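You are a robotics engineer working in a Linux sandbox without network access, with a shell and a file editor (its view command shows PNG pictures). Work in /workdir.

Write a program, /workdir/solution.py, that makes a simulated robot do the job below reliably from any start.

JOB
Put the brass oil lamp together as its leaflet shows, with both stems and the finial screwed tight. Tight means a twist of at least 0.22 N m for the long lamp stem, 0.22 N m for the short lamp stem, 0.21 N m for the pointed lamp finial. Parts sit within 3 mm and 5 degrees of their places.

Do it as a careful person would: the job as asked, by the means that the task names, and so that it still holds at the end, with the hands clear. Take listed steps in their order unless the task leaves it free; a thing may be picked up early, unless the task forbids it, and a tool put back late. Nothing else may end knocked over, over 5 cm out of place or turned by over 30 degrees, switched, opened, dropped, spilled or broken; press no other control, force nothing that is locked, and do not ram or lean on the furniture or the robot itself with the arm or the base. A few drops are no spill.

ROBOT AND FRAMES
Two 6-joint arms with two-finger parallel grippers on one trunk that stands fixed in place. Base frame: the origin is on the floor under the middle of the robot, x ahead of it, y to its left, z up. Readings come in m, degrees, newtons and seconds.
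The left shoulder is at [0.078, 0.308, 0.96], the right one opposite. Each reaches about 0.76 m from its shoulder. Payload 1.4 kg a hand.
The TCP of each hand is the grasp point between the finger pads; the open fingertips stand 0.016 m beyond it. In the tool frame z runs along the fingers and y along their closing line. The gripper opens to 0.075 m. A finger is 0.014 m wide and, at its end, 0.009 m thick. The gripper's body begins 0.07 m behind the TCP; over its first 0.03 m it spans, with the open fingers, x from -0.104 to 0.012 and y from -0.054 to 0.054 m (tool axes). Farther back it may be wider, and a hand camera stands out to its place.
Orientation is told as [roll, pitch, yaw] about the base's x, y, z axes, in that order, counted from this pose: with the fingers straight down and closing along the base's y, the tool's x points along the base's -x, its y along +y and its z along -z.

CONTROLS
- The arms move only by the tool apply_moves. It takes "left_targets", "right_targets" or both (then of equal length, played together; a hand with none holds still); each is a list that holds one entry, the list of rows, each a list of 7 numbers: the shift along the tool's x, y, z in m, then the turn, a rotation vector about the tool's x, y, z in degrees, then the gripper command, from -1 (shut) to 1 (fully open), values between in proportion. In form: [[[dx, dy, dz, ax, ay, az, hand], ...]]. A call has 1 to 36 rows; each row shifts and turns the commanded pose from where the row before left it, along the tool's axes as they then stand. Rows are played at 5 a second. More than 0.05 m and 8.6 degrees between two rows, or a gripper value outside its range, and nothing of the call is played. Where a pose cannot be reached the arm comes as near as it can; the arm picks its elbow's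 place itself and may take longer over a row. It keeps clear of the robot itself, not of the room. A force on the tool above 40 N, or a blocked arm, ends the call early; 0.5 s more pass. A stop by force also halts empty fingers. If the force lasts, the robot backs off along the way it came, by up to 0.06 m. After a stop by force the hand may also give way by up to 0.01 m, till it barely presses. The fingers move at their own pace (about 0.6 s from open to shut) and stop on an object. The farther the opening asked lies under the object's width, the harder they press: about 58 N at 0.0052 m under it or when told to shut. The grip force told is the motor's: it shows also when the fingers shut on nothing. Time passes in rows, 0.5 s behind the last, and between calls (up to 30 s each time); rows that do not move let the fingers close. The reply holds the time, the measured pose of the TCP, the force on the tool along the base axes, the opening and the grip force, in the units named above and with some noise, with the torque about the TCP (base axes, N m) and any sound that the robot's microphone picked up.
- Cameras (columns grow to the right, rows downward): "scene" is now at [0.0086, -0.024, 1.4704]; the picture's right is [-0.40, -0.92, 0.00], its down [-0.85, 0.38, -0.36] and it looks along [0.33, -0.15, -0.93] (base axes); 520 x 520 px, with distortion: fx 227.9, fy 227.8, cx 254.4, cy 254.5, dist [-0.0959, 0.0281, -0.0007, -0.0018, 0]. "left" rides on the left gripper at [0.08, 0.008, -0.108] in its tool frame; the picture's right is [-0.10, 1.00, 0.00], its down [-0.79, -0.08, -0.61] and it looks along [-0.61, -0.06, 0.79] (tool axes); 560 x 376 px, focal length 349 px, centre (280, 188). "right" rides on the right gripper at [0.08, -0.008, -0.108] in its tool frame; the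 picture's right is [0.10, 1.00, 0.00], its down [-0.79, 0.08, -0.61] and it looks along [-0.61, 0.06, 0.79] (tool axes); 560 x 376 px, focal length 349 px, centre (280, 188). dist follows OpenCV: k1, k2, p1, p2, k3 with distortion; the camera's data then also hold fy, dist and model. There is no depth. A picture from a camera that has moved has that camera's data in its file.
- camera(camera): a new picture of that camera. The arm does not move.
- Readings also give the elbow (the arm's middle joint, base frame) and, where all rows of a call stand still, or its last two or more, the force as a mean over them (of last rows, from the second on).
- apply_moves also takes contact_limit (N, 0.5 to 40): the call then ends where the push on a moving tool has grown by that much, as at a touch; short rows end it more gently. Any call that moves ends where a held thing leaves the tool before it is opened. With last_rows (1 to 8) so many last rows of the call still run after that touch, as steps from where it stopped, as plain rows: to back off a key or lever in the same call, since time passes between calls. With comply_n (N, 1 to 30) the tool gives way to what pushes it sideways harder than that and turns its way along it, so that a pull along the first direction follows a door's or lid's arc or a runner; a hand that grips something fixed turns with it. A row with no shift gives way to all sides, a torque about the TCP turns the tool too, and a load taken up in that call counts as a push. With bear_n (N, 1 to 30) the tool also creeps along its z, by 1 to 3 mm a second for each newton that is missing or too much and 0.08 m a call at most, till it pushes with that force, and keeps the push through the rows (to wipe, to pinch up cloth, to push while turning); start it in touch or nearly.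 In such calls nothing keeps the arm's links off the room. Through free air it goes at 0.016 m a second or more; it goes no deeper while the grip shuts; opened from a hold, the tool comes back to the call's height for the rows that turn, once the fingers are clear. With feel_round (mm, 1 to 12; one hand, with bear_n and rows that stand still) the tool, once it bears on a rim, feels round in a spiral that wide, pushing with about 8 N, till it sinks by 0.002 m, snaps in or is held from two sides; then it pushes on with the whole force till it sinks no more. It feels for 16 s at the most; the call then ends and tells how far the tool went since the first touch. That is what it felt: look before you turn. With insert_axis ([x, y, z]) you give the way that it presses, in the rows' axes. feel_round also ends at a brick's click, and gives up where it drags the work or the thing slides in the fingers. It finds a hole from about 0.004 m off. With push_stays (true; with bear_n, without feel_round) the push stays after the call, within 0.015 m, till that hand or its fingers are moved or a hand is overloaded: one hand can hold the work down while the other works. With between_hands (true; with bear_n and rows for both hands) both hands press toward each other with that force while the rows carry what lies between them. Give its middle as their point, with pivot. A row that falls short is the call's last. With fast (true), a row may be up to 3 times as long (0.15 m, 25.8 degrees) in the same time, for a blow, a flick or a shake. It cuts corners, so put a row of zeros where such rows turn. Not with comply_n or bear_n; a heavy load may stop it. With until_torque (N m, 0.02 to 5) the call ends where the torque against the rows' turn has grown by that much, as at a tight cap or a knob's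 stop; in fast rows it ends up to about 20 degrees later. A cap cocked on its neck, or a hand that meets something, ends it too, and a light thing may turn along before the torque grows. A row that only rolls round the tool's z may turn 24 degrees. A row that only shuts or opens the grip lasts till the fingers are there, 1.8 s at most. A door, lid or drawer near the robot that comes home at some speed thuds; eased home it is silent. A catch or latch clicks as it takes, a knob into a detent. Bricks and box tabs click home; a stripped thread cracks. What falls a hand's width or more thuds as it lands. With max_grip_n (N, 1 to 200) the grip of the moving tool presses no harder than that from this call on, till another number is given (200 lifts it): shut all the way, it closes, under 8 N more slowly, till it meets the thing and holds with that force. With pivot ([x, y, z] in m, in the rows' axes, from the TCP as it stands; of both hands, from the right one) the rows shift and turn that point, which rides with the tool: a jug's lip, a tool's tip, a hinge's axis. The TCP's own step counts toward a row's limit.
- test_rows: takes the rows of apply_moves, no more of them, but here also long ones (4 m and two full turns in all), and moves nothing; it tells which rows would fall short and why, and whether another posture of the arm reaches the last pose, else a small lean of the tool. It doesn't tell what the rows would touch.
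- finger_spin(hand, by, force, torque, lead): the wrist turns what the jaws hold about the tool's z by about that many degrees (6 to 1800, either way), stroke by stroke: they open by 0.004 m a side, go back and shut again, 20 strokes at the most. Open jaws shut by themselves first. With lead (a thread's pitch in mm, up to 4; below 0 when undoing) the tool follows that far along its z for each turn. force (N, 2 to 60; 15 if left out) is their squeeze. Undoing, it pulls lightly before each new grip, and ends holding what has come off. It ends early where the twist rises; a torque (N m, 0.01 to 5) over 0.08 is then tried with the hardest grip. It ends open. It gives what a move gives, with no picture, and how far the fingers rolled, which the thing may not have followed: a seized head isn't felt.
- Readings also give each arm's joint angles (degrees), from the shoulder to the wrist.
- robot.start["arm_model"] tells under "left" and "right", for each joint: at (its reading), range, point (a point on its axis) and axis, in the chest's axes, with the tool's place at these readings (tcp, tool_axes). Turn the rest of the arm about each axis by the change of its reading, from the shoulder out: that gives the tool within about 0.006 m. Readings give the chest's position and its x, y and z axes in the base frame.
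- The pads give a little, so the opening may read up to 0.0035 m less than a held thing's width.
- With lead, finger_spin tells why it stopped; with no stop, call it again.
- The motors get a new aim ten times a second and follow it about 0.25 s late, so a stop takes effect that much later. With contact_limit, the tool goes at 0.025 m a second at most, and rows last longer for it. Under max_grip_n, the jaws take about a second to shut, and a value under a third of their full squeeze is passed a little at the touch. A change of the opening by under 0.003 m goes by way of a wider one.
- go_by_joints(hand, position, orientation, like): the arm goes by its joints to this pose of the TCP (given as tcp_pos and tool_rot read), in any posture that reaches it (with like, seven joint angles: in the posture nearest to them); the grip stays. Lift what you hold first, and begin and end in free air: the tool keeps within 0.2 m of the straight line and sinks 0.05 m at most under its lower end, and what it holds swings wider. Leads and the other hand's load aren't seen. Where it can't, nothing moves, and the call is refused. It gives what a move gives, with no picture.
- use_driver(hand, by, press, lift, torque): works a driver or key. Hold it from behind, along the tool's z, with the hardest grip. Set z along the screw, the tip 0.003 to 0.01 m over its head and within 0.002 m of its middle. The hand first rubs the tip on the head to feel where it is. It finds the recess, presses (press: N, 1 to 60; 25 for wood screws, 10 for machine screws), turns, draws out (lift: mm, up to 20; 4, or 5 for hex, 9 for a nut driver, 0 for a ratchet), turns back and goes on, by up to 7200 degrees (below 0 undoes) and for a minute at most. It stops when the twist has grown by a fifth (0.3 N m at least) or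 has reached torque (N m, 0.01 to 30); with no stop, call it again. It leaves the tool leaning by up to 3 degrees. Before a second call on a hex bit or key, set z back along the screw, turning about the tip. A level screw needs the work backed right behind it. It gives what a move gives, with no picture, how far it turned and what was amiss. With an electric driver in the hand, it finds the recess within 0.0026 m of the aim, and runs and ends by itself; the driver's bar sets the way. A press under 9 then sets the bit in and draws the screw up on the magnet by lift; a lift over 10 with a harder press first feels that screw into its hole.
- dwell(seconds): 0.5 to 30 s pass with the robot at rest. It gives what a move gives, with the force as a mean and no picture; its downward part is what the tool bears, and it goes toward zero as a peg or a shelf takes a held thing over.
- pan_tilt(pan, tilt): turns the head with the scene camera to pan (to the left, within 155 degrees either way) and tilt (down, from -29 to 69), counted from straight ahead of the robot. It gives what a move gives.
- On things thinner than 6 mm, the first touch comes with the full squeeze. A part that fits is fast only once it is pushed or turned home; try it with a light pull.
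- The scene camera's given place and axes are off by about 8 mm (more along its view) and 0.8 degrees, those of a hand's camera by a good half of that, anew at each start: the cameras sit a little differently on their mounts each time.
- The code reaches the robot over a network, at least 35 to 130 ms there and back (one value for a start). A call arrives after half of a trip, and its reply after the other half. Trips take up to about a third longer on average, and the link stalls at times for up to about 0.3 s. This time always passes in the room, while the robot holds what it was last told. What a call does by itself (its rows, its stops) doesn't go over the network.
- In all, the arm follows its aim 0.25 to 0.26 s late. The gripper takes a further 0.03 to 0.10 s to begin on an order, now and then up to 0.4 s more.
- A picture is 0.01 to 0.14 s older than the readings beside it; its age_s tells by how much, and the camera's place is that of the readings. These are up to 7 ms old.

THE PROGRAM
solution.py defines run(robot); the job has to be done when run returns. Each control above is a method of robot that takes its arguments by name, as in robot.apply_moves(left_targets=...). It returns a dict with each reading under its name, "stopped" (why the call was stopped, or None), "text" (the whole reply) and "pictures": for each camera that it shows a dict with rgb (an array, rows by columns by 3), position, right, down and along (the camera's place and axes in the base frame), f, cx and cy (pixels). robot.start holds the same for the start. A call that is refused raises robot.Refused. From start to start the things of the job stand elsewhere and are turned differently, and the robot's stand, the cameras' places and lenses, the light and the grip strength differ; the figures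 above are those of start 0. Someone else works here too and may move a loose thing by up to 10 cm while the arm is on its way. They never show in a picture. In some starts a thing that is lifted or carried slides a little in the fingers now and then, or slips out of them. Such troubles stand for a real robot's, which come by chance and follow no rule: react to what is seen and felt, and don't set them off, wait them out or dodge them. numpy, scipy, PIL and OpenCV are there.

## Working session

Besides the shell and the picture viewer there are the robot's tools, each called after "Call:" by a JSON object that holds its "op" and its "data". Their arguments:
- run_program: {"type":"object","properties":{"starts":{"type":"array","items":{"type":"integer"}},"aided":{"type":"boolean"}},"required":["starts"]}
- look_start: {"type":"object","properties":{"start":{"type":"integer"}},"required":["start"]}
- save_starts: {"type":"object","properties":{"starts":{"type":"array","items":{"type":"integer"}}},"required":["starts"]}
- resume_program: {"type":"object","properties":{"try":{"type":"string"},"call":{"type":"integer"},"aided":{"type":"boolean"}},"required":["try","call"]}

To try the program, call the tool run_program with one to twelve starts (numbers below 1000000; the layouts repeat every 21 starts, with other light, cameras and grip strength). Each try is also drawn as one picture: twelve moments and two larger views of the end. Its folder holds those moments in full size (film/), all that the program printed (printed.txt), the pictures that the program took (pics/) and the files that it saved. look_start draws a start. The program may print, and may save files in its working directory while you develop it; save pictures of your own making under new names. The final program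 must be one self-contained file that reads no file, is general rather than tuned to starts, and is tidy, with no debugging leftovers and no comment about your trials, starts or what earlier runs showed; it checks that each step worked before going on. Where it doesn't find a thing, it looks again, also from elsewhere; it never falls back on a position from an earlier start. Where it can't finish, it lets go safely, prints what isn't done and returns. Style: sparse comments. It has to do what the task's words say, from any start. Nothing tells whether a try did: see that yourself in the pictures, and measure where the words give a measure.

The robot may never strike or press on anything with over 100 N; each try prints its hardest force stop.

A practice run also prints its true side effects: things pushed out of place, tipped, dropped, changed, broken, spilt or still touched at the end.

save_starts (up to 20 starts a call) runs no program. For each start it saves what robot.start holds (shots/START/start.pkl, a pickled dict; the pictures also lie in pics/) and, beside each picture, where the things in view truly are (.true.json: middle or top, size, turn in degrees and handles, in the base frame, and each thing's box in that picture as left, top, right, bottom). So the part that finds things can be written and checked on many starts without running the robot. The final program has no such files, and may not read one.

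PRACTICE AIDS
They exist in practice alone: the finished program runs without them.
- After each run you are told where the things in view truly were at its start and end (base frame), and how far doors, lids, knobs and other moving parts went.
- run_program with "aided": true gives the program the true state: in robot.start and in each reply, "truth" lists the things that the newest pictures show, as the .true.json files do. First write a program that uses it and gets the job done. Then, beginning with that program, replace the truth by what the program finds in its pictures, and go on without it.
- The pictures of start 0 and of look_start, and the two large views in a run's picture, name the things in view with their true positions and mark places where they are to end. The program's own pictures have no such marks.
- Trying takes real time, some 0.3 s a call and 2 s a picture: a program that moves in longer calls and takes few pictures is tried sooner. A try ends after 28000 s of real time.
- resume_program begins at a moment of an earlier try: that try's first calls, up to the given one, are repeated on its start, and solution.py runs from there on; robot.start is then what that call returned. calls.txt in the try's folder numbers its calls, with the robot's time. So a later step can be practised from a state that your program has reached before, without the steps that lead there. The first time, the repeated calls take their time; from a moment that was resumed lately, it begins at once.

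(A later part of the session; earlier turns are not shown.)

Call:
{"op": "run_program", "data": {"starts": [36,35,21,22,23,26,27,28,32,39], "aided": true}}

```text
start 36: the program ran to its end; ended at 1074 s after 589 calls; force stops 0; side effects: none; picture: runs/030_start36/film.png
truly, at the start (base frame, m): lamp foot middle [0.554, -0.174, 0.773], turned 70.0 degrees; round drip dish middle [0.779, -0.136, 0.744], turned -44.0 degrees; ribbed lamp bead middle [0.372, -0.032, 0.745], turned 54.0 degrees; spouted oil dish middle [0.713, -0.29, 0.745], turned -35.0 degrees; long lamp stem middle [0.438, 0.087, 0.79], turned -92.0 degrees; short lamp stem middle [0.708, -0.033, 0.777], turned -72.0 degrees; pointed lamp finial middle [0.466, -0.053, 0.762], turned 121.0 degrees; red sweet box right front ear middle [0.206, 0.119, 0.731], turned to -0.0 degrees (shut 90.0, open 0.0); red sweet box right wall top middle [0.302, 0.151, 0.731], turned to 0.0 degrees (shut 90.0, open 0.0); red sweet box right inner wall middle [0.327, 0.126, 0.731], turned to 0.0 degrees (shut 90.0, open 0.0); red sweet box right outer wall middle [0.276, 0.176, 0.731], turned to -0.0 degrees (shut 90.0, open 0.0); red sweet box right back ear middle [0.333, 0.247, 0.731], turned to 0.0 degrees (shut 90.0, open 0.0); red sweet box front wall middle [0.123, 0.201, 0.731], turned to 0.0 degrees (shut 90.0, open 0.0); red sweet box middle [0.187, 0.265, 0.731], turned -45.0 degrees; red sweet box back wall middle [0.252, 0.33, 0.731], turned to -0.0 degrees (shut 90.0, open 0.0); red sweet box right lid wing middle [0.391, 0.319, 0.731], turned to 0.0 degrees (shut 90.0, open 0.0)
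truly, at the end (base frame, m): lamp foot middle [0.548, -0.177, 0.773], turned 72.0 degrees; round drip dish middle [0.548, -0.178, 0.79], turned -11.0 degrees; ribbed lamp bead middle [0.548, -0.177, 0.897], turned 30.0 degrees; spouted oil dish middle [0.552, -0.176, 0.979], turned 102.0 degrees; long lamp stem middle [0.548, -0.177, 0.864], turned 44.0 degrees; short lamp stem middle [0.548, -0.177, 0.959], turned 101.0 degrees; pointed lamp finial middle [0.548, -0.177, 1.026], turned 78.0 degrees; red sweet box left lid wing middle [0.241, 0.469, 0.731], turned to 0.0 degrees (shut 90.0, open 0.0); red sweet box left back ear middle [0.169, 0.411, 0.731], turned to 0.0 degrees (shut 90.0, open 0.0); red sweet box lid middle [0.316, 0.394, 0.731], turned to -0.0 degrees (shut 90.0, open 0.0); red sweet box back wall middle [0.252, 0.33, 0.731], turned to -0.0 degrees (shut 90.0, open 0.0); fennel candy box middle [0.028, 0.587, 0.739], turned -40.0 degrees; red sweet box tuck flap middle [0.377, 0.455, 0.731], turned to -0.0 degrees (shut 90.0, open 0.0); red sweet box middle [0.187, 0.265, 0.731], turned -45.0 degrees; coconut fudge bar middle [-0.043, 0.516, 0.738], turned -44.0 degrees; leaflet middle [0.13, 0.773, 0.863], turned -45.0 degrees
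truly, parts that move: red sweet box right front ear turns from 90 (shut) to 0 (open) degrees: -0 at the start, -0 to -0 on the way, -0 at the end; red sweet box right wall top turns from 90 (shut) to 0 (open) degrees: 0 at the start, 0 to 0 on the way, 0 at the end; red sweet box right inner wall turns from 90 (shut) to 0 (open) degrees: 0 at the start, 0 to 0 on the way, 0 at the end; red sweet box right outer wall turns from 90 (shut) to 0 (open) degrees: -0 at the start, -0 to -0 on the way, -0 at the end; red sweet box right back ear turns from 90 (shut) to 0 (open) degrees: 0 at the start, 0 to 0 on the way, 0 at the end; red sweet box front wall turns from 90 (shut) to 0 (open) degrees: 0 at the start, 0 to 0 on the way, 0 at the end; red sweet box back wall turns from 90 (shut) to 0 (open) degrees: -0 at the start, -0 to -0 on the way, -0 at the end; red sweet box right lid wing turns from 90 (shut) to 0 (open) degrees: 0 at the start, 0 to 0 on the way, 0 at the end
trouble: finial the finial has slipped
trouble: finial stopped in row 1 (right hand): the held thing left the tool; the comma
DONE t=1074

start 35: the program ran to its end; ended at 1068 s after 567 calls; force stops 0; side effects: none; picture: runs/030_start35/film.png
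truly, at the start (base frame, m): lamp foot middle [0.529, -0.156, 0.773], turned -29.0 degrees; round drip dish middle [0.765, -0.137, 0.744], turned -147.0 degrees; ribbed lamp bead middle [0.566, 0.047, 0.745], turned 50.0 degrees; spouted oil dish middle [0.643, -0.274, 0.745], turned -56.0 degrees; long lamp stem middle [0.347, 0.007, 0.79], turned -160.0 degrees; short lamp stem middle [0.453, -0.006, 0.777], turned -37.0 degrees; pointed lamp finial middle [0.426, 0.094, 0.762], turned 119.0 degrees; red sweet box right inner wall middle [0.327, 0.126, 0.731], turned to 0.0 degrees (shut 90.0, open 0.0); red sweet box right wall top middle [0.302, 0.151, 0.731], turned to 0.0 degrees (shut 90.0, open 0.0); red sweet box right outer wall middle [0.276, 0.176, 0.731], turned to -0.0 degrees (shut 90.0, open 0.0); red sweet box right front ear middle [0.206, 0.119, 0.731], turned to -0.0 degrees (shut 90.0, open 0.0); red sweet box right back ear middle [0.333, 0.247, 0.731], turned to 0.0 degrees (shut 90.0, open 0.0); red sweet box middle [0.187, 0.265, 0.731], turned -45.0 degrees; red sweet box front wall middle [0.123, 0.201, 0.731], turned to 0.0 degrees (shut 90.0, open 0.0); red sweet box right lid wing middle [0.391, 0.319, 0.731], turned to 0.0 degrees (shut 90.0, open 0.0); red sweet box back wall middle [0.252, 0.33, 0.731], turned to -0.0 degrees (shut 90.0, open 0.0)
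truly, at the end (base frame, m): lamp foot middle [0.528, -0.156, 0.773], turned -29.0 degrees; round drip dish middle [0.528, -0.156, 0.79], turned -158.0 degrees; ribbed lamp bead middle [0.529, -0.156, 0.897], turned 30.0 degrees; spouted oil dish middle [0.525, -0.16, 0.979], turned -44.0 degrees; long lamp stem middle [0.528, -0.156, 0.864], turned -24.0 degrees; short lamp stem middle [0.528, -0.156, 0.959], turned 51.0 degrees; pointed lamp finial middle [0.528, -0.156, 1.026], turned 68.0 degrees; red sweet box left lid wing middle [0.241, 0.469, 0.731], turned to 0.0 degrees (shut 90.0, open 0.0); red sweet box left back ear middle [0.169, 0.411, 0.731], turned to 0.0 degrees (shut 90.0, open 0.0); red sweet box lid middle [0.316, 0.393, 0.731], turned to -0.0 degrees (shut 90.0, open 0.0); red sweet box back wall middle [0.252, 0.33, 0.731], turned to -0.0 degrees (shut 90.0, open 0.0); fennel candy box middle [0.028, 0.587, 0.739], turned -40.0 degrees; red sweet box tuck flap middle [0.377, 0.454, 0.731], turned to -0.0 degrees (shut 90.0, open 0.0); red sweet box middle [0.187, 0.265, 0.731], turned -45.0 degrees; coconut fudge bar middle [-0.042, 0.516, 0.738], turned -44.0 degrees; leaflet middle [0.13, 0.773, 0.863], turned -45.0 degrees
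truly, parts that move: red sweet box right inner wall turns from 90 (shut) to 0 (open) degrees: 0 at the start, 0 to 0 on the way, 0 at the end; red sweet box right wall top turns from 90 (shut) to 0 (open) degrees: 0 at the start, 0 to 0 on the way, 0 at the end; red sweet box right outer wall turns from 90 (shut) to 0 (open) degrees: -0 at the start, -0 to -0 on the way, -0 at the end; red sweet box right front ear turns from 90 (shut) to 0 (open) degrees: -0 at the start, -0 to -0 on the way, -0 at the end; red sweet box right back ear turns from 90 (shut) to 0 (open) degrees: 0 at the start, 0 to 0 on the way, 0 at the end; red sweet box front wall turns from 90 (shut) to 0 (open) degrees: 0 at the start, 0 to 0 on the way, 0 at the end; red sweet box right lid wing turns from 90 (shut) to 0 (open) degrees: 0 at the start, 0 to 0 on the way, 0 at the end; red sweet box back wall turns from 90 (shut) to 0 (open) degrees: -0 at the start, -0 to -0 on the way, -0 at the end
DONE t=1068

start 21: the program ran to its end; ended at 1015 s after 542 calls; force stops 0; side effects: none; picture: runs/030_start21/film.png
truly, at the start (base frame, m): lamp foot middle [0.428, -0.098, 0.773], turned -47.0 degrees; round drip dish middle [0.667, -0.116, 0.744], turned -44.0 degrees; ribbed lamp bead middle [0.567, 0.025, 0.745], turned 0.0 degrees; spouted oil dish middle [0.574, -0.291, 0.745], turned -67.0 degrees; long lamp stem middle [0.349, 0.032, 0.79], turned 133.0 degrees; short lamp stem middle [0.3, -0.039, 0.777], turned -137.0 degrees; pointed lamp finial middle [0.468, -0.249, 0.762], turned 125.0 degrees; red sweet box right inner wall middle [0.221, 0.161, 0.731], turned to 0.0 degrees (shut 90.0, open 0.0); red sweet box right wall top middle [0.196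, 0.186, 0.731], turned to 0.0 degrees (shut 90.0, open 0.0); red sweet box right outer wall middle [0.17, 0.211, 0.731], turned to -0.0 degrees (shut 90.0, open 0.0); red sweet box right back ear middle [0.227, 0.282, 0.731], turned to 0.0 degrees (shut 90.0, open 0.0); red sweet box right lid wing middle [0.285, 0.354, 0.731], turned to 0.0 degrees (shut 90.0, open 0.0); leaflet middle [0.682, 0.131, 0.863], turned -46.0 degrees; red sweet box back wall middle [0.146, 0.365, 0.731], turned to -0.0 degrees (shut 90.0, open 0.0); red sweet box lid middle [0.21, 0.429, 0.731], turned to -0.0 degrees (shut 90.0, open 0.0)
truly, at the end (base frame, m): lamp foot middle [0.429, -0.098, 0.773], turned -47.0 degrees; round drip dish middle [0.428, -0.098, 0.79], turned -36.0 degrees; ribbed lamp bead middle [0.429, -0.098, 0.897], turned 10.0 degrees; spouted oil dish middle [0.425, -0.101, 0.979], turned -51.0 degrees; long lamp stem middle [0.429, -0.098, 0.864], turned -90.0 degrees; short lamp stem middle [0.429, -0.098, 0.959], turned -3.0 degrees; pointed lamp finial middle [0.429, -0.098, 1.026], turned 116.0 degrees; red sweet box left lid wing middle [0.135, 0.504, 0.731], turned to 0.0 degrees (shut 90.0, open 0.0); red sweet box lid middle [0.21, 0.429, 0.731], turned to -0.0 degrees (shut 90.0, open 0.0); red sweet box tuck flap middle [0.271, 0.49, 0.731], turned to -0.0 degrees (shut 90.0, open 0.0); red sweet box back wall middle [0.146, 0.365, 0.731], turned to -0.0 degrees (shut 90.0, open 0.0); red sweet box right lid wing middle [0.285, 0.354, 0.731], turned to 0.0 degrees (shut 90.0, open 0.0); red sweet box right back ear middle [0.227, 0.282, 0.731], turned to 0.0 degrees (shut 90.0, open 0.0); red sweet box left inner wall middle [-0.058, 0.44, 0.731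], turned to 0.0 degrees (shut 90.0, open 0.0); fennel candy box middle [-0.078, 0.622, 0.739], turned -40.0 degrees; leaflet middle [0.024, 0.809, 0.863], turned -45.0 degrees
truly, parts that move: red sweet box right inner wall turns from 90 (shut) to 0 (open) degrees: 0 at the start, 0 to 0 on the way, 0 at the end; red sweet box right wall top turns from 90 (shut) to 0 (open) degrees: 0 at the start, 0 to 0 on the way, 0 at the end; red sweet box right outer wall turns from 90 (shut) to 0 (open) degrees: -0 at the start, -0 to -0 on the way, -0 at the end; red sweet box right back ear turns from 90 (shut) to 0 (open) degrees: 0 at the start, 0 to 0 on the way, 0 at the end; red sweet box right lid wing turns from 90 (shut) to 0 (open) degrees: 0 at the start, 0 to 0 on the way, 0 at the end; red sweet box back wall turns from 90 (shut) to 0 (open) degrees: -0 at the start, -0 to -0 on the way, -0 at the end; red sweet box lid turns from 90 (shut) to 0 (open) degrees: -0 at the start, -0 to -0 on the way, -0 at the end; red sweet box left lid wing turns from 90 (shut) to 0 (open) degrees: 0 at the start, 0 to 0 on the way, 0 at the end
DONE t=1015

start 22: the program ran to its end; ended at 963 s after 530 calls; force stops 0; side effects: none; picture: runs/030_start22/film.png
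truly, at the start (base frame, m): lamp foot middle [0.491, -0.172, 0.773], turned 48.0 degrees; round drip dish middle [0.726, -0.17, 0.744], turned -42.0 degrees; ribbed lamp bead middle [0.605, -0.008, 0.745], turned 180.0 degrees; spouted oil dish middle [0.607, -0.314, 0.745], turned 56.0 degrees; long lamp stem middle [0.332, -0.029, 0.79], turned 131.0 degrees; short lamp stem middle [0.506, 0.046, 0.777], turned -4.0 degrees; pointed lamp finial middle [0.391, 0.013, 0.762], turned -16.0 degrees; red sweet box tuck flap middle [0.341, 0.419, 0.731], turned to -0.0 degrees (shut 90.0, open 0.0); red sweet box left lid wing middle [0.206, 0.434, 0.731], turned to 0.0 degrees (shut 90.0, open 0.0); red sweet box lid middle [0.28, 0.358, 0.731], turned to -0.0 degrees (shut 90.0, open 0.0); red sweet box back wall middle [0.217, 0.295, 0.731], turned to -0.0 degrees (shut 90.0, open 0.0); red sweet box right lid wing middle [0.356, 0.283, 0.731], turned to 0.0 degrees (shut 90.0, open 0.0); red sweet box right back ear middle [0.298, 0.211, 0.731], turned to 0.0 degrees (shut 90.0, open 0.0); red sweet box middle [0.152, 0.23, 0.731], turned -45.0 degrees; leaflet middle [0.095, 0.738, 0.863], turned -45.0 degrees; red sweet box right outer wall middle [0.241, 0.141, 0.731], turned to -0.0 degrees (shut 90.0, open 0.0)
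truly, at the end (base frame, m): lamp foot middle [0.491, -0.172, 0.773], turned 47.0 degrees; round drip dish middle [0.491, -0.171, 0.79], turned -30.0 degrees; ribbed lamp bead middle [0.491, -0.171, 0.897], turned 161.0 degrees; spouted oil dish middle [0.495, -0.173, 0.979], turned 72.0 degrees; long lamp stem middle [0.491, -0.172, 0.864], turned -95.0 degrees; short lamp stem middle [0.491, -0.172, 0.959], turned 136.0 degrees; pointed lamp finial middle [0.491, -0.172, 1.026], turned -65.0 degrees; red sweet box left lid wing middle [0.206, 0.434, 0.731], turned to 0.0 degrees (shut 90.0, open 0.0); leaflet middle [0.095, 0.738, 0.863], turned -45.0 degrees; fennel candy box middle [-0.007, 0.552, 0.739], turned -40.0 degrees; red sweet box lid middle [0.28, 0.358, 0.731], turned to -0.0 degrees (shut 90.0, open 0.0); red sweet box tuck flap middle [0.341, 0.419, 0.731], turned to -0.0 degrees (shut 90.0, open 0.0); red sweet box back wall middle [0.217, 0.295, 0.731], turned to -0.0 degrees (shut 90.0, open 0.0); coconut fudge bar middle [-0.078, 0.481, 0.738], turned -44.0 degrees; red sweet box middle [0.152, 0.23, 0.731], turned -45.0 degrees; red sweet box right lid wing middle [0.356, 0.283, 0.731], turned to 0.0 degrees (shut 90.0, open 0.0)
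truly, parts that move: red sweet box tuck flap turns from 90 (shut) to 0 (open) degrees: -0 at the start, -0 to -0 on the way, -0 at the end; red sweet box left lid wing turns from 90 (shut) to 0 (open) degrees: 0 at the start, 0 to 0 on the way, 0 at the end; red sweet box lid turns from 90 (shut) to 0 (open) degrees: -0 at the start, -0 to -0 on the way, -0 at the end; red sweet box back wall turns from 90 (shut) to 0 (open) degrees: -0 at the start, -0 to -0 on the way, -0 at the end; red sweet box right lid wing turns from 90 (shut) to 0 (open) degrees: 0 at the start, 0 to 0 on the way, 0 at the end; red sweet box right back ear turns from 90 (shut) to 0 (open) degrees: 0 at the start, 0 to 0 on the way, 0 at the end; red sweet box right outer wall turns from 90 (shut) to 0 (open) degrees: -0 at the start, -0 to -0 on the way, -0 at the end; red sweet box right inner wall turns from 90 (shut) to 0 (open) degrees: 0 at the start, 0 to 0 on the way, 0 at the end
trouble: drip dish the drip dish has slipped
trouble: bead the bead has been moved
DONE t=963

start 23: the program ran to its end; ended at 925 s after 502 calls; force stops 0; side effects: none; picture: runs/030_start23/film.png
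truly, at the start (base frame, m): lamp foot middle [0.422, -0.088, 0.773], turned -65.0 degrees; round drip dish middle [0.684, -0.139, 0.744], turned 27.0 degrees; ribbed lamp bead middle [0.485, 0.064, 0.745], turned -74.0 degrees; spouted oil dish middle [0.507, -0.258, 0.745], turned -19.0 degrees; long lamp stem middle [0.532, -0.015, 0.79], turned 154.0 degrees; short lamp stem middle [0.276, -0.026, 0.777], turned -75.0 degrees; pointed lamp finial middle [0.329, 0.068, 0.762], turned 130.0 degrees; red sweet box right inner wall middle [0.221, 0.161, 0.731], turned to 0.0 degrees (shut 90.0, open 0.0); red sweet box right wall top middle [0.196, 0.186, 0.731], turned to 0.0 degrees (shut 90.0, open 0.0); red sweet box right outer wall middle [0.17, 0.211, 0.731], turned to -0.0 degrees (shut 90.0, open 0.0); red sweet box right back ear middle [0.227, 0.282, 0.731], turned to 0.0 degrees (shut 90.0, open 0.0); red sweet box right lid wing middle [0.285, 0.354, 0.731], turned to 0.0 degrees (shut 90.0, open 0.0); red sweet box back wall middle [0.146, 0.365, 0.731], turned to -0.0 degrees (shut 90.0, open 0.0); red sweet box lid middle [0.21, 0.429, 0.731], turned to -0.0 degrees (shut 90.0, open 0.0); leaflet middle [0.687, 0.15, 0.863], turned -44.0 degrees; red sweet box tuck flap middle [0.27, 0.49, 0.731], turned to -0.0 degrees (shut 90.0, open 0.0)
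truly, at the end (base frame, m): lamp foot middle [0.422, -0.088, 0.773], turned -66.0 degrees; round drip dish middle [0.422, -0.088, 0.79], turned 42.0 degrees; ribbed lamp bead middle [0.423, -0.088, 0.897], turned -83.0 degrees; spouted oil dish middle [0.422, -0.094, 0.979], turned 1.0 degrees; long lamp stem middle [0.422, -0.088, 0.864], turned -43.0 degrees; short lamp stem middle [0.422, -0.088, 0.959], turned 53.0 degrees; pointed lamp finial middle [0.422, -0.088, 1.026], turned 82.0 degrees; red sweet box left lid wing middle [0.135, 0.504, 0.731], turned to 0.0 degrees (shut 90.0, open 0.0); red sweet box lid middle [0.21, 0.429, 0.731], turned to -0.0 degrees (shut 90.0, open 0.0); red sweet box tuck flap middle [0.27, 0.49, 0.731], turned to -0.0 degrees (shut 90.0, open 0.0); red sweet box back wall middle [0.146, 0.365, 0.731], turned to -0.0 degrees (shut 90.0, open 0.0); red sweet box right lid wing middle [0.285, 0.354, 0.731], turned to 0.0 degrees (shut 90.0, open 0.0); red sweet box right back ear middle [0.227, 0.282, 0.731], turned to 0.0 degrees (shut 90.0, open 0.0); red sweet box left inner wall middle [-0.058, 0.44, 0.731], turned to 0.0 degrees (shut 90.0, open 0.0); fennel candy box middle [-0.078, 0.622, 0.739], turned -40.0 degrees; red sweet box right outer wall middle [0.17, 0.211, 0.731], turned to -0.0 degrees (shut 90.0, open 0.0)
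truly, parts that move: red sweet box right inner wall turns from 90 (shut) to 0 (open) degrees: 0 at the start, 0 to 0 on the way, 0 at the end; red sweet box right wall top turns from 90 (shut) to 0 (open) degrees: 0 at the start, 0 to 0 on the way, 0 at the end; red sweet box right outer wall turns from 90 (shut) to 0 (open) degrees: -0 at the start, -0 to -0 on the way, -0 at the end; red sweet box right back ear turns from 90 (shut) to 0 (open) degrees: 0 at the start, 0 to 0 on the way, 0 at the end; red sweet box right lid wing turns from 90 (shut) to 0 (open) degrees: 0 at the start, 0 to 0 on the way, 0 at the end; red sweet box back wall turns from 90 (shut) to 0 (open) degrees: -0 at the start, -0 to -0 on the way, -0 at the end; red sweet box lid turns from 90 (shut) to 0 (open) degrees: -0 at the start, -0 to -0 on the way, -0 at the end; red sweet box tuck flap turns from 90 (shut) to 0 (open) degrees: -0 at the start, -0 to -0 on the way, -0 at the end
DONE t=925

start 26: the program ran to its end; ended at 1053 s after 586 calls; force stops 0; side effects: none; picture: runs/030_start26/film.png
truly, at the start (base frame, m): lamp foot middle [0.467, -0.174, 0.773], turned -124.0 degrees; round drip dish middle [0.632, -0.098, 0.744], turned -39.0 degrees; ribbed lamp bead middle [0.463, 0.127, 0.745], turned -98.0 degrees; spouted oil dish middle [0.56, -0.306, 0.745], turned -48.0 degrees; long lamp stem middle [0.339, -0.134, 0.79], turned -125.0 degrees; short lamp stem middle [0.453, -0.016, 0.777], turned 73.0 degrees; pointed lamp finial middle [0.538, 0.005, 0.762], turned -133.0 degrees; red sweet box right inner wall middle [0.256, 0.126, 0.731], turned to 0.0 degrees (shut 90.0, open 0.0); red sweet box right wall top middle [0.231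, 0.151, 0.731], turned to 0.0 degrees (shut 90.0, open 0.0); red sweet box right outer wall middle [0.206, 0.176, 0.731], turned to -0.0 degrees (shut 90.0, open 0.0); red sweet box right back ear middle [0.263, 0.247, 0.731], turned to 0.0 degrees (shut 90.0, open 0.0); red sweet box right lid wing middle [0.32, 0.319, 0.731], turned to 0.0 degrees (shut 90.0, open 0.0); red sweet box middle [0.117, 0.265, 0.731], turned -45.0 degrees; red sweet box back wall middle [0.181, 0.33, 0.731], turned to -0.0 degrees (shut 90.0, open 0.0); red sweet box lid middle [0.245, 0.393, 0.731], turned to -0.0 degrees (shut 90.0, open 0.0); red sweet box tuck flap middle [0.306, 0.454, 0.731], turned to -0.0 degrees (shut 90.0, open 0.0)
truly, at the end (base frame, m): lamp foot middle [0.467, -0.174, 0.773], turned -125.0 degrees; round drip dish middle [0.467, -0.174, 0.79], turned -40.0 degrees; ribbed lamp bead middle [0.468, -0.174, 0.897], turned -133.0 degrees; spouted oil dish middle [0.465, -0.177, 0.979], turned -37.0 degrees; long lamp stem middle [0.467, -0.174, 0.864], turned 22.0 degrees; short lamp stem middle [0.467, -0.174, 0.959], turned -149.0 degrees; pointed lamp finial middle [0.467, -0.174, 1.026], turned -173.0 degrees; red sweet box left lid wing middle [0.17, 0.469, 0.731], turned to 0.0 degrees (shut 90.0, open 0.0); red sweet box lid middle [0.245, 0.393, 0.731], turned to -0.0 degrees (shut 90.0, open 0.0); red sweet box tuck flap middle [0.306, 0.454, 0.731], turned to -0.0 degrees (shut 90.0, open 0.0); red sweet box back wall middle [0.181, 0.33, 0.731], turned to -0.0 degrees (shut 90.0, open 0.0); red sweet box right lid wing middle [0.32, 0.319, 0.731], turned to 0.0 degrees (shut 90.0, open 0.0); red sweet box middle [0.117, 0.265, 0.731], turned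 -45.0 degrees; fennel candy box middle [-0.042, 0.587, 0.739], turned -40.0 degrees; red sweet box right back ear middle [0.263, 0.247, 0.731], turned to 0.0 degrees (shut 90.0, open 0.0); leaflet middle [0.059, 0.773, 0.863], turned -45.0 degrees
truly, parts that move: red sweet box right inner wall turns from 90 (shut) to 0 (open) degrees: 0 at the start, 0 to 0 on the way, 0 at the end; red sweet box right wall top turns from 90 (shut) to 0 (open) degrees: 0 at the start, 0 to 0 on the way, 0 at the end; red sweet box right outer wall turns from 90 (shut) to 0 (open) degrees: -0 at the start, -0 to -0 on the way, -0 at the end; red sweet box right back ear turns from 90 (shut) to 0 (open) degrees: 0 at the start, 0 to 0 on the way, 0 at the end; red sweet box right lid wing turns from 90 (shut) to 0 (open) degrees: 0 at the start, 0 to 0 on the way, 0 at the end; red sweet box back wall turns from 90 (shut) to 0 (open) degrees: -0 at the start, -0 to -0 on the way, -0 at the end; red sweet box lid turns from 90 (shut) to 0 (open) degrees: -0 at the start, -0 to -0 on the way, -0 at the end; red sweet box tuck flap turns from 90 (shut) to 0 (open) degrees: -0 at the start, -0 to -0 on the way, -0 at the end
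trouble: finial stopped in row 8 (right hand): the held thing left the tool; the comma
DONE t=1053

start 27: the program ran to its end; ended at 929 s after 510 calls; force stops 0; side effects: none; picture: runs/030_start27/film.png
truly, at the start (base frame, m): lamp foot middle [0.483, -0.103, 0.773], turned -126.0 degrees; round drip dish middle [0.671, -0.162, 0.744], turned -50.0 degrees; ribbed lamp bead middle [0.494, 0.088, 0.745], turned -156.0 degrees; spouted oil dish middle [0.578, -0.305, 0.745], turned -77.0 degrees; long lamp stem middle [0.307, -0.054, 0.79], turned 43.0 degrees; short lamp stem middle [0.418, -0.002, 0.777], turned 156.0 degrees; pointed lamp finial middle [0.343, -0.128, 0.762], turned -64.0 degrees; red sweet box right inner wall middle [0.256, 0.126, 0.731], turned to 0.0 degrees (shut 90.0, open 0.0); red sweet box right wall top middle [0.231, 0.151, 0.731], turned to 0.0 degrees (shut 90.0, open 0.0); red sweet box right outer wall middle [0.206, 0.176, 0.731], turned to -0.0 degrees (shut 90.0, open 0.0); red sweet box right back ear middle [0.263, 0.247, 0.731], turned to 0.0 degrees (shut 90.0, open 0.0); red sweet box right lid wing middle [0.32, 0.319, 0.731], turned to 0.0 degrees (shut 90.0, open 0.0); red sweet box middle [0.117, 0.265, 0.731], turned -45.0 degrees; red sweet box back wall middle [0.181, 0.33, 0.731], turned to -0.0 degrees (shut 90.0, open 0.0); red sweet box lid middle [0.245, 0.393, 0.731], turned to -0.0 degrees (shut 90.0, open 0.0); leaflet middle [0.71, 0.137, 0.863], turned -45.0 degrees
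truly, at the end (base frame, m): lamp foot middle [0.483, -0.103, 0.773], turned -126.0 degrees; round drip dish middle [0.484, -0.103, 0.79], turned -38.0 degrees; ribbed lamp bead middle [0.483, -0.103, 0.897], turned 162.0 degrees; spouted oil dish middle [0.479, -0.105, 0.979], turned -58.0 degrees; long lamp stem middle [0.483, -0.103, 0.864], turned -174.0 degrees; short lamp stem middle [0.483, -0.103, 0.959], turned -55.0 degrees; pointed lamp finial middle [0.483, -0.103, 1.026], turned -98.0 degrees; red sweet box left lid wing middle [0.17, 0.469, 0.731], turned to 0.0 degrees (shut 90.0, open 0.0); red sweet box lid middle [0.245, 0.393, 0.731], turned to -0.0 degrees (shut 90.0, open 0.0); red sweet box tuck flap middle [0.306, 0.454, 0.731], turned to -0.0 degrees (shut 90.0, open 0.0); red sweet box back wall middle [0.181, 0.33, 0.731], turned to -0.0 degrees (shut 90.0, open 0.0); fennel candy box middle [-0.042, 0.587, 0.739], turned -40.0 degrees; leaflet middle [0.059, 0.773, 0.863], turned -45.0 degrees; red sweet box right lid wing middle [0.32, 0.319, 0.731], turned to 0.0 degrees (shut 90.0, open 0.0); red sweet box middle [0.117, 0.265, 0.731], turned -45.0 degrees; red sweet box right back ear middle [0.263, 0.247, 0.731], turned to 0.0 degrees (shut 90.0, open 0.0)
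truly, parts that move: red sweet box right inner wall turns from 90 (shut) to 0 (open) degrees: 0 at the start, 0 to 0 on the way, 0 at the end; red sweet box right wall top turns from 90 (shut) to 0 (open) degrees: 0 at the start, 0 to 0 on the way, 0 at the end; red sweet box right outer wall turns from 90 (shut) to 0 (open) degrees: -0 at the start, -0 to -0 on the way, -0 at the end; red sweet box right back ear turns from 90 (shut) to 0 (open) degrees: 0 at the start, 0 to 0 on the way, 0 at the end; red sweet box right lid wing turns from 90 (shut) to 0 (open) degrees: 0 at the start, 0 to 0 on the way, 0 at the end; red sweet box back wall turns from 90 (shut) to 0 (open) degrees: -0 at the start, -0 to -0 on the way, -0 at the end; red sweet box lid turns from 90 (shut) to 0 (open) degrees: -0 at the start, -0 to -0 on the way, -0 at the end; red sweet box tuck flap turns from 90 (shut) to 0 (open) degrees: -0 at the start, -0 to -0 on the way, -0 at the end
DONE t=929

start 28: the program ran to its end; ended at 999 s after 556 calls; force stops 0; side effects: none; picture: runs/030_start28/film.png
truly, at the start (base frame, m): lamp foot middle [0.467, 0.007, 0.773], turned -45.0 degrees; round drip dish middle [0.655, -0.037, 0.744], turned -43.0 degrees; ribbed lamp bead middle [0.357, 0.224, 0.745], turned -21.0 degrees; spouted oil dish middle [0.533, -0.145, 0.745], turned -2.0 degrees; long lamp stem middle [0.34, 0.024, 0.79], turned -28.0 degrees; short lamp stem middle [0.548, 0.116, 0.777], turned -85.0 degrees; pointed lamp finial middle [0.43, 0.271, 0.762], turned 146.0 degrees; red sweet box right inner wall middle [0.256, 0.267, 0.731], turned to 0.0 degrees (shut 90.0, open 0.0); red sweet box right wall top middle [0.231, 0.292,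 0.731], turned to 0.0 degrees (shut 90.0, open 0.0); red sweet box right outer wall middle [0.206, 0.317, 0.731], turned to -0.0 degrees (shut 90.0, open 0.0); red sweet box right back ear middle [0.263, 0.388, 0.731], turned to 0.0 degrees (shut 90.0, open 0.0); leaflet middle [0.661, 0.301, 0.863], turned -41.0 degrees; red sweet box right lid wing middle [0.32, 0.46, 0.731], turned to 0.0 degrees (shut 90.0, open 0.0); red sweet box back wall middle [0.181, 0.471, 0.731], turned to -0.0 degrees (shut 90.0, open 0.0); red sweet box middle [0.117, 0.407, 0.731], turned -45.0 degrees; red sweet box lid middle [0.245, 0.535, 0.731], turned to -0.0 degrees (shut 90.0, open 0.0)
truly, at the end (base frame, m): lamp foot middle [0.467, 0.007, 0.773], turned -45.0 degrees; round drip dish middle [0.467, 0.007, 0.79], turned -32.0 degrees; ribbed lamp bead middle [0.467, 0.007, 0.897], turned -50.0 degrees; spouted oil dish middle [0.467, 0.002, 0.979], turned 5.0 degrees; long lamp stem middle [0.467, 0.007, 0.864], turned 121.0 degrees; short lamp stem middle [0.467, 0.007, 0.959], turned 103.0 degrees; pointed lamp finial middle [0.467, 0.007, 1.026], turned 93.0 degrees; red sweet box back wall middle [0.181, 0.471, 0.731], turned to -0.0 degrees (shut 90.0, open 0.0); red sweet box lid middle [0.245, 0.535, 0.731], turned to -0.0 degrees (shut 90.0, open 0.0); red sweet box middle [0.117, 0.407, 0.731], turned -45.0 degrees; red sweet box left lid wing middle [0.17, 0.61, 0.731], turned to 0.0 degrees (shut 90.0, open 0.0); red sweet box right back ear middle [0.263, 0.388, 0.731], turned to 0.0 degrees (shut 90.0, open 0.0); red sweet box right lid wing middle [0.32, 0.46, 0.731], turned to 0.0 degrees (shut 90.0, open 0.0); red sweet box left outer wall middle [0.028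, 0.496, 0.731], turned to -0.0 degrees (shut 90.0, open 0.0); red sweet box tuck flap middle [0.306, 0.596, 0.731], turned to -0.0 degrees (shut 90.0, open 0.0); red sweet box left wall top middle [0.002, 0.521, 0.731], turned to 0.0 degrees (shut 90.0, open 0.0)
truly, parts that move: red sweet box right inner wall turns from 90 (shut) to 0 (open) degrees: 0 at the start, 0 to 0 on the way, 0 at the end; red sweet box right wall top turns from 90 (shut) to 0 (open) degrees: 0 at the start, 0 to 0 on the way, 0 at the end; red sweet box right outer wall turns from 90 (shut) to 0 (open) degrees: -0 at the start, -0 to -0 on the way, -0 at the end; red sweet box right back ear turns from 90 (shut) to 0 (open) degrees: 0 at the start, 0 to 0 on the way, 0 at the end; red sweet box right lid wing turns from 90 (shut) to 0 (open) degrees: 0 at the start, 0 to 0 on the way, 0 at the end; red sweet box back wall turns from 90 (shut) to 0 (open) degrees: -0 at the start, -0 to -0 on the way, -0 at the end; red sweet box lid turns from 90 (shut) to 0 (open) degrees: -0 at the start, -0 to -0 on the way, -0 at the end; red sweet box left back ear turns from 90 (shut) to 0 (open) degrees: 0 at the start, 0 to 0 on the way, 0 at the end
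DONE t=999

start 32: the program ran to its end; ended at 1047 s after 542 calls; force stops 0; side effects: none; picture: runs/030_start32/film.png
truly, at the start (base frame, m): lamp foot middle [0.459, -0.011, 0.773], turned -179.0 degrees; round drip dish middle [0.732, -0.054, 0.744], turned -46.0 degrees; ribbed lamp bead middle [0.362, 0.094, 0.745], turned 30.0 degrees; spouted oil dish middle [0.638, -0.168, 0.745], turned -148.0 degrees; long lamp stem middle [0.503, 0.208, 0.79], turned -178.0 degrees; short lamp stem middle [0.583, 0.125, 0.777], turned -22.0 degrees; pointed lamp finial middle [0.512, -0.157, 0.762], turned -39.0 degrees; red sweet box right inner wall middle [0.291, 0.232, 0.731], turned to 0.0 degrees (shut 90.0, open 0.0); red sweet box right wall top middle [0.266, 0.257, 0.731], turned to 0.0 degrees (shut 90.0, open 0.0); red sweet box right outer wall middle [0.241, 0.282, 0.731], turned to -0.0 degrees (shut 90.0, open 0.0); red sweet box right front ear middle [0.17, 0.225, 0.731], turned to -0.0 degrees (shut 90.0, open 0.0); red sweet box right back ear middle [0.298, 0.353, 0.731], turned to 0.0 degrees (shut 90.0, open 0.0); red sweet box middle [0.152, 0.371, 0.731], turned -45.0 degrees; red sweet box right lid wing middle [0.356, 0.425, 0.731], turned to 0.0 degrees (shut 90.0, open 0.0); red sweet box back wall middle [0.217, 0.436, 0.731], turned to -0.0 degrees (shut 90.0, open 0.0); red sweet box lid middle [0.28, 0.5, 0.731], turned to -0.0 degrees (shut 90.0, open 0.0)
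truly, at the end (base frame, m): lamp foot middle [0.459, -0.011, 0.773], turned -179.0 degrees; round drip dish middle [0.458, -0.012, 0.79], turned -31.0 degrees; ribbed lamp bead middle [0.459, -0.012, 0.897], turned 21.0 degrees; spouted oil dish middle [0.454, -0.009, 0.979], turned -128.0 degrees; long lamp stem middle [0.459, -0.011, 0.864], turned -42.0 degrees; short lamp stem middle [0.459, -0.011, 0.959], turned 103.0 degrees; pointed lamp finial middle [0.459, -0.011, 1.026], turned -44.0 degrees; red sweet box left back ear middle [0.133, 0.517, 0.731], turned to 0.0 degrees (shut 90.0, open 0.0); red sweet box back wall middle [0.217, 0.436, 0.731], turned to -0.0 degrees (shut 90.0, open 0.0); red sweet box left lid wing middle [0.206, 0.575, 0.731], turned to 0.0 degrees (shut 90.0, open 0.0); red sweet box lid middle [0.28, 0.5, 0.731], turned to -0.0 degrees (shut 90.0, open 0.0); red sweet box middle [0.152, 0.371, 0.731], turned -45.0 degrees; red sweet box left inner wall middle [0.013, 0.511, 0.731], turned to 0.0 degrees (shut 90.0, open 0.0); red sweet box tuck flap middle [0.341, 0.561, 0.731], turned to -0.0 degrees (shut 90.0, open 0.0); red sweet box right back ear middle [0.298, 0.353, 0.731], turned to 0.0 degrees (shut 90.0, open 0.0); red sweet box right lid wing middle [0.356, 0.425, 0.731], turned to 0.0 degrees (shut 90.0, open 0.0)
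truly, parts that move: red sweet box right inner wall turns from 90 (shut) to 0 (open) degrees: 0 at the start, 0 to 0 on the way, 0 at the end; red sweet box right wall top turns from 90 (shut) to 0 (open) degrees: 0 at the start, 0 to 0 on the way, 0 at the end; red sweet box right outer wall turns from 90 (shut) to 0 (open) degrees: -0 at the start, -0 to -0 on the way, -0 at the end; red sweet box right front ear turns from 90 (shut) to 0 (open) degrees: -0 at the start, -0 to -0 on the way, -0 at the end; red sweet box right back ear turns from 90 (shut) to 0 (open) degrees: 0 at the start, 0 to 0 on the way, 0 at the end; red sweet box right lid wing turns from 90 (shut) to 0 (open) degrees: 0 at the start, 0 to 0 on the way, 0 at the end; red sweet box back wall turns from 90 (shut) to 0 (open) degrees: -0 at the start, -0 to -0 on the way, -0 at the end; red sweet box lid turns from 90 (shut) to 0 (open) degrees: -0 at the start, -0 to -0 on the way, -0 at the end
DONE t=718

start 39: the program ran to its end; ended at 1055 s after 589 calls; force stops 0; side effects: none; picture: runs/030_start39/film.png
truly, at the start (base frame, m): lamp foot middle [0.416, 0.135, 0.773], turned 41.0 degrees; round drip dish middle [0.65, -0.126, 0.744], turned -37.0 degrees; ribbed lamp bead middle [0.555, -0.034, 0.745], turned 133.0 degrees; spouted oil dish middle [0.546, -0.261, 0.745], turned 48.0 degrees; long lamp stem middle [0.381, -0.002, 0.79], turned 108.0 degrees; short lamp stem middle [0.515, 0.044, 0.777], turned -56.0 degrees; pointed lamp finial middle [0.423, -0.061, 0.762], turned 0.0 degrees; red sweet box right inner wall middle [0.221, 0.161, 0.731], turned to 0.0 degrees (shut 90.0, open 0.0); red sweet box right wall top middle [0.196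, 0.186, 0.731], turned to 0.0 degrees (shut 90.0, open 0.0); red sweet box right outer wall middle [0.17, 0.211, 0.731], turned to -0.0 degrees (shut 90.0, open 0.0); red sweet box right back ear middle [0.227, 0.282, 0.731], turned to 0.0 degrees (shut 90.0, open 0.0); red sweet box right lid wing middle [0.285, 0.354, 0.731], turned to 0.0 degrees (shut 90.0, open 0.0); red sweet box back wall middle [0.146, 0.365, 0.731], turned to -0.0 degrees (shut 90.0, open 0.0); leaflet middle [0.652, 0.172, 0.863], turned -42.0 degrees; red sweet box lid middle [0.21, 0.429, 0.731], turned to -0.0 degrees (shut 90.0, open 0.0); red sweet box tuck flap middle [0.271, 0.49, 0.731], turned to -0.0 degrees (shut 90.0, open 0.0)
truly, at the end (base frame, m): lamp foot middle [0.415, 0.134, 0.773], turned 41.0 degrees; round drip dish middle [0.415, 0.134, 0.79], turned -5.0 degrees; ribbed lamp bead middle [0.415, 0.134, 0.897], turned 147.0 degrees; spouted oil dish middle [0.42, 0.134, 0.979], turned 83.0 degrees; long lamp stem middle [0.415, 0.134, 0.864], turned -86.0 degrees; short lamp stem middle [0.415, 0.134, 0.959], turned 122.0 degrees; pointed lamp finial middle [0.415, 0.134, 1.026], turned -15.0 degrees; red sweet box left lid wing middle [0.135, 0.504, 0.731], turned to 0.0 degrees (shut 90.0, open 0.0); red sweet box lid middle [0.21, 0.429, 0.731], turned to -0.0 degrees (shut 90.0, open 0.0); red sweet box tuck flap middle [0.271, 0.49, 0.731], turned to -0.0 degrees (shut 90.0, open 0.0); red sweet box back wall middle [0.146, 0.365, 0.731], turned to -0.0 degrees (shut 90.0, open 0.0); red sweet box right lid wing middle [0.285, 0.354, 0.731], turned to 0.0 degrees (shut 90.0, open 0.0); red sweet box right back ear middle [0.227, 0.282, 0.731], turned to 0.0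 degrees (shut 90.0, open 0.0); red sweet box left inner wall middle [-0.058, 0.44, 0.731], turned to 0.0 degrees (shut 90.0, open 0.0); red sweet box right outer wall middle [0.17, 0.211, 0.731], turned to -0.0 degrees (shut 90.0, open 0.0); fennel candy box middle [-0.078, 0.622, 0.739], turned -40.0 degrees
truly, parts that move: red sweet box right inner wall turns from 90 (shut) to 0 (open) degrees: 0 at the start, 0 to 0 on the way, 0 at the end; red sweet box right wall top turns from 90 (shut) to 0 (open) degrees: 0 at the start, 0 to 0 on the way, 0 at the end; red sweet box right outer wall turns from 90 (shut) to 0 (open) degrees: -0 at the start, -0 to -0 on the way, -0 at the end; red sweet box right back ear turns from 90 (shut) to 0 (open) degrees: 0 at the start, 0 to 0 on the way, 0 at the end; red sweet box right lid wing turns from 90 (shut) to 0 (open) degrees: 0 at the start, 0 to 0 on the way, 0 at the end; red sweet box back wall turns from 90 (shut) to 0 (open) degrees: -0 at the start, -0 to -0 on the way, -0 at the end; red sweet box lid turns from 90 (shut) to 0 (open) degrees: -0 at the start, -0 to -0 on the way, -0 at the end; red sweet box tuck flap turns from 90 (shut) to 0 (open) degrees: -0 at the start, -0 to -0 on the way, -0 at the end
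trouble: bead stopped in row 4 (right hand): the held thing left the tool; the comma
DONE t=1056
```

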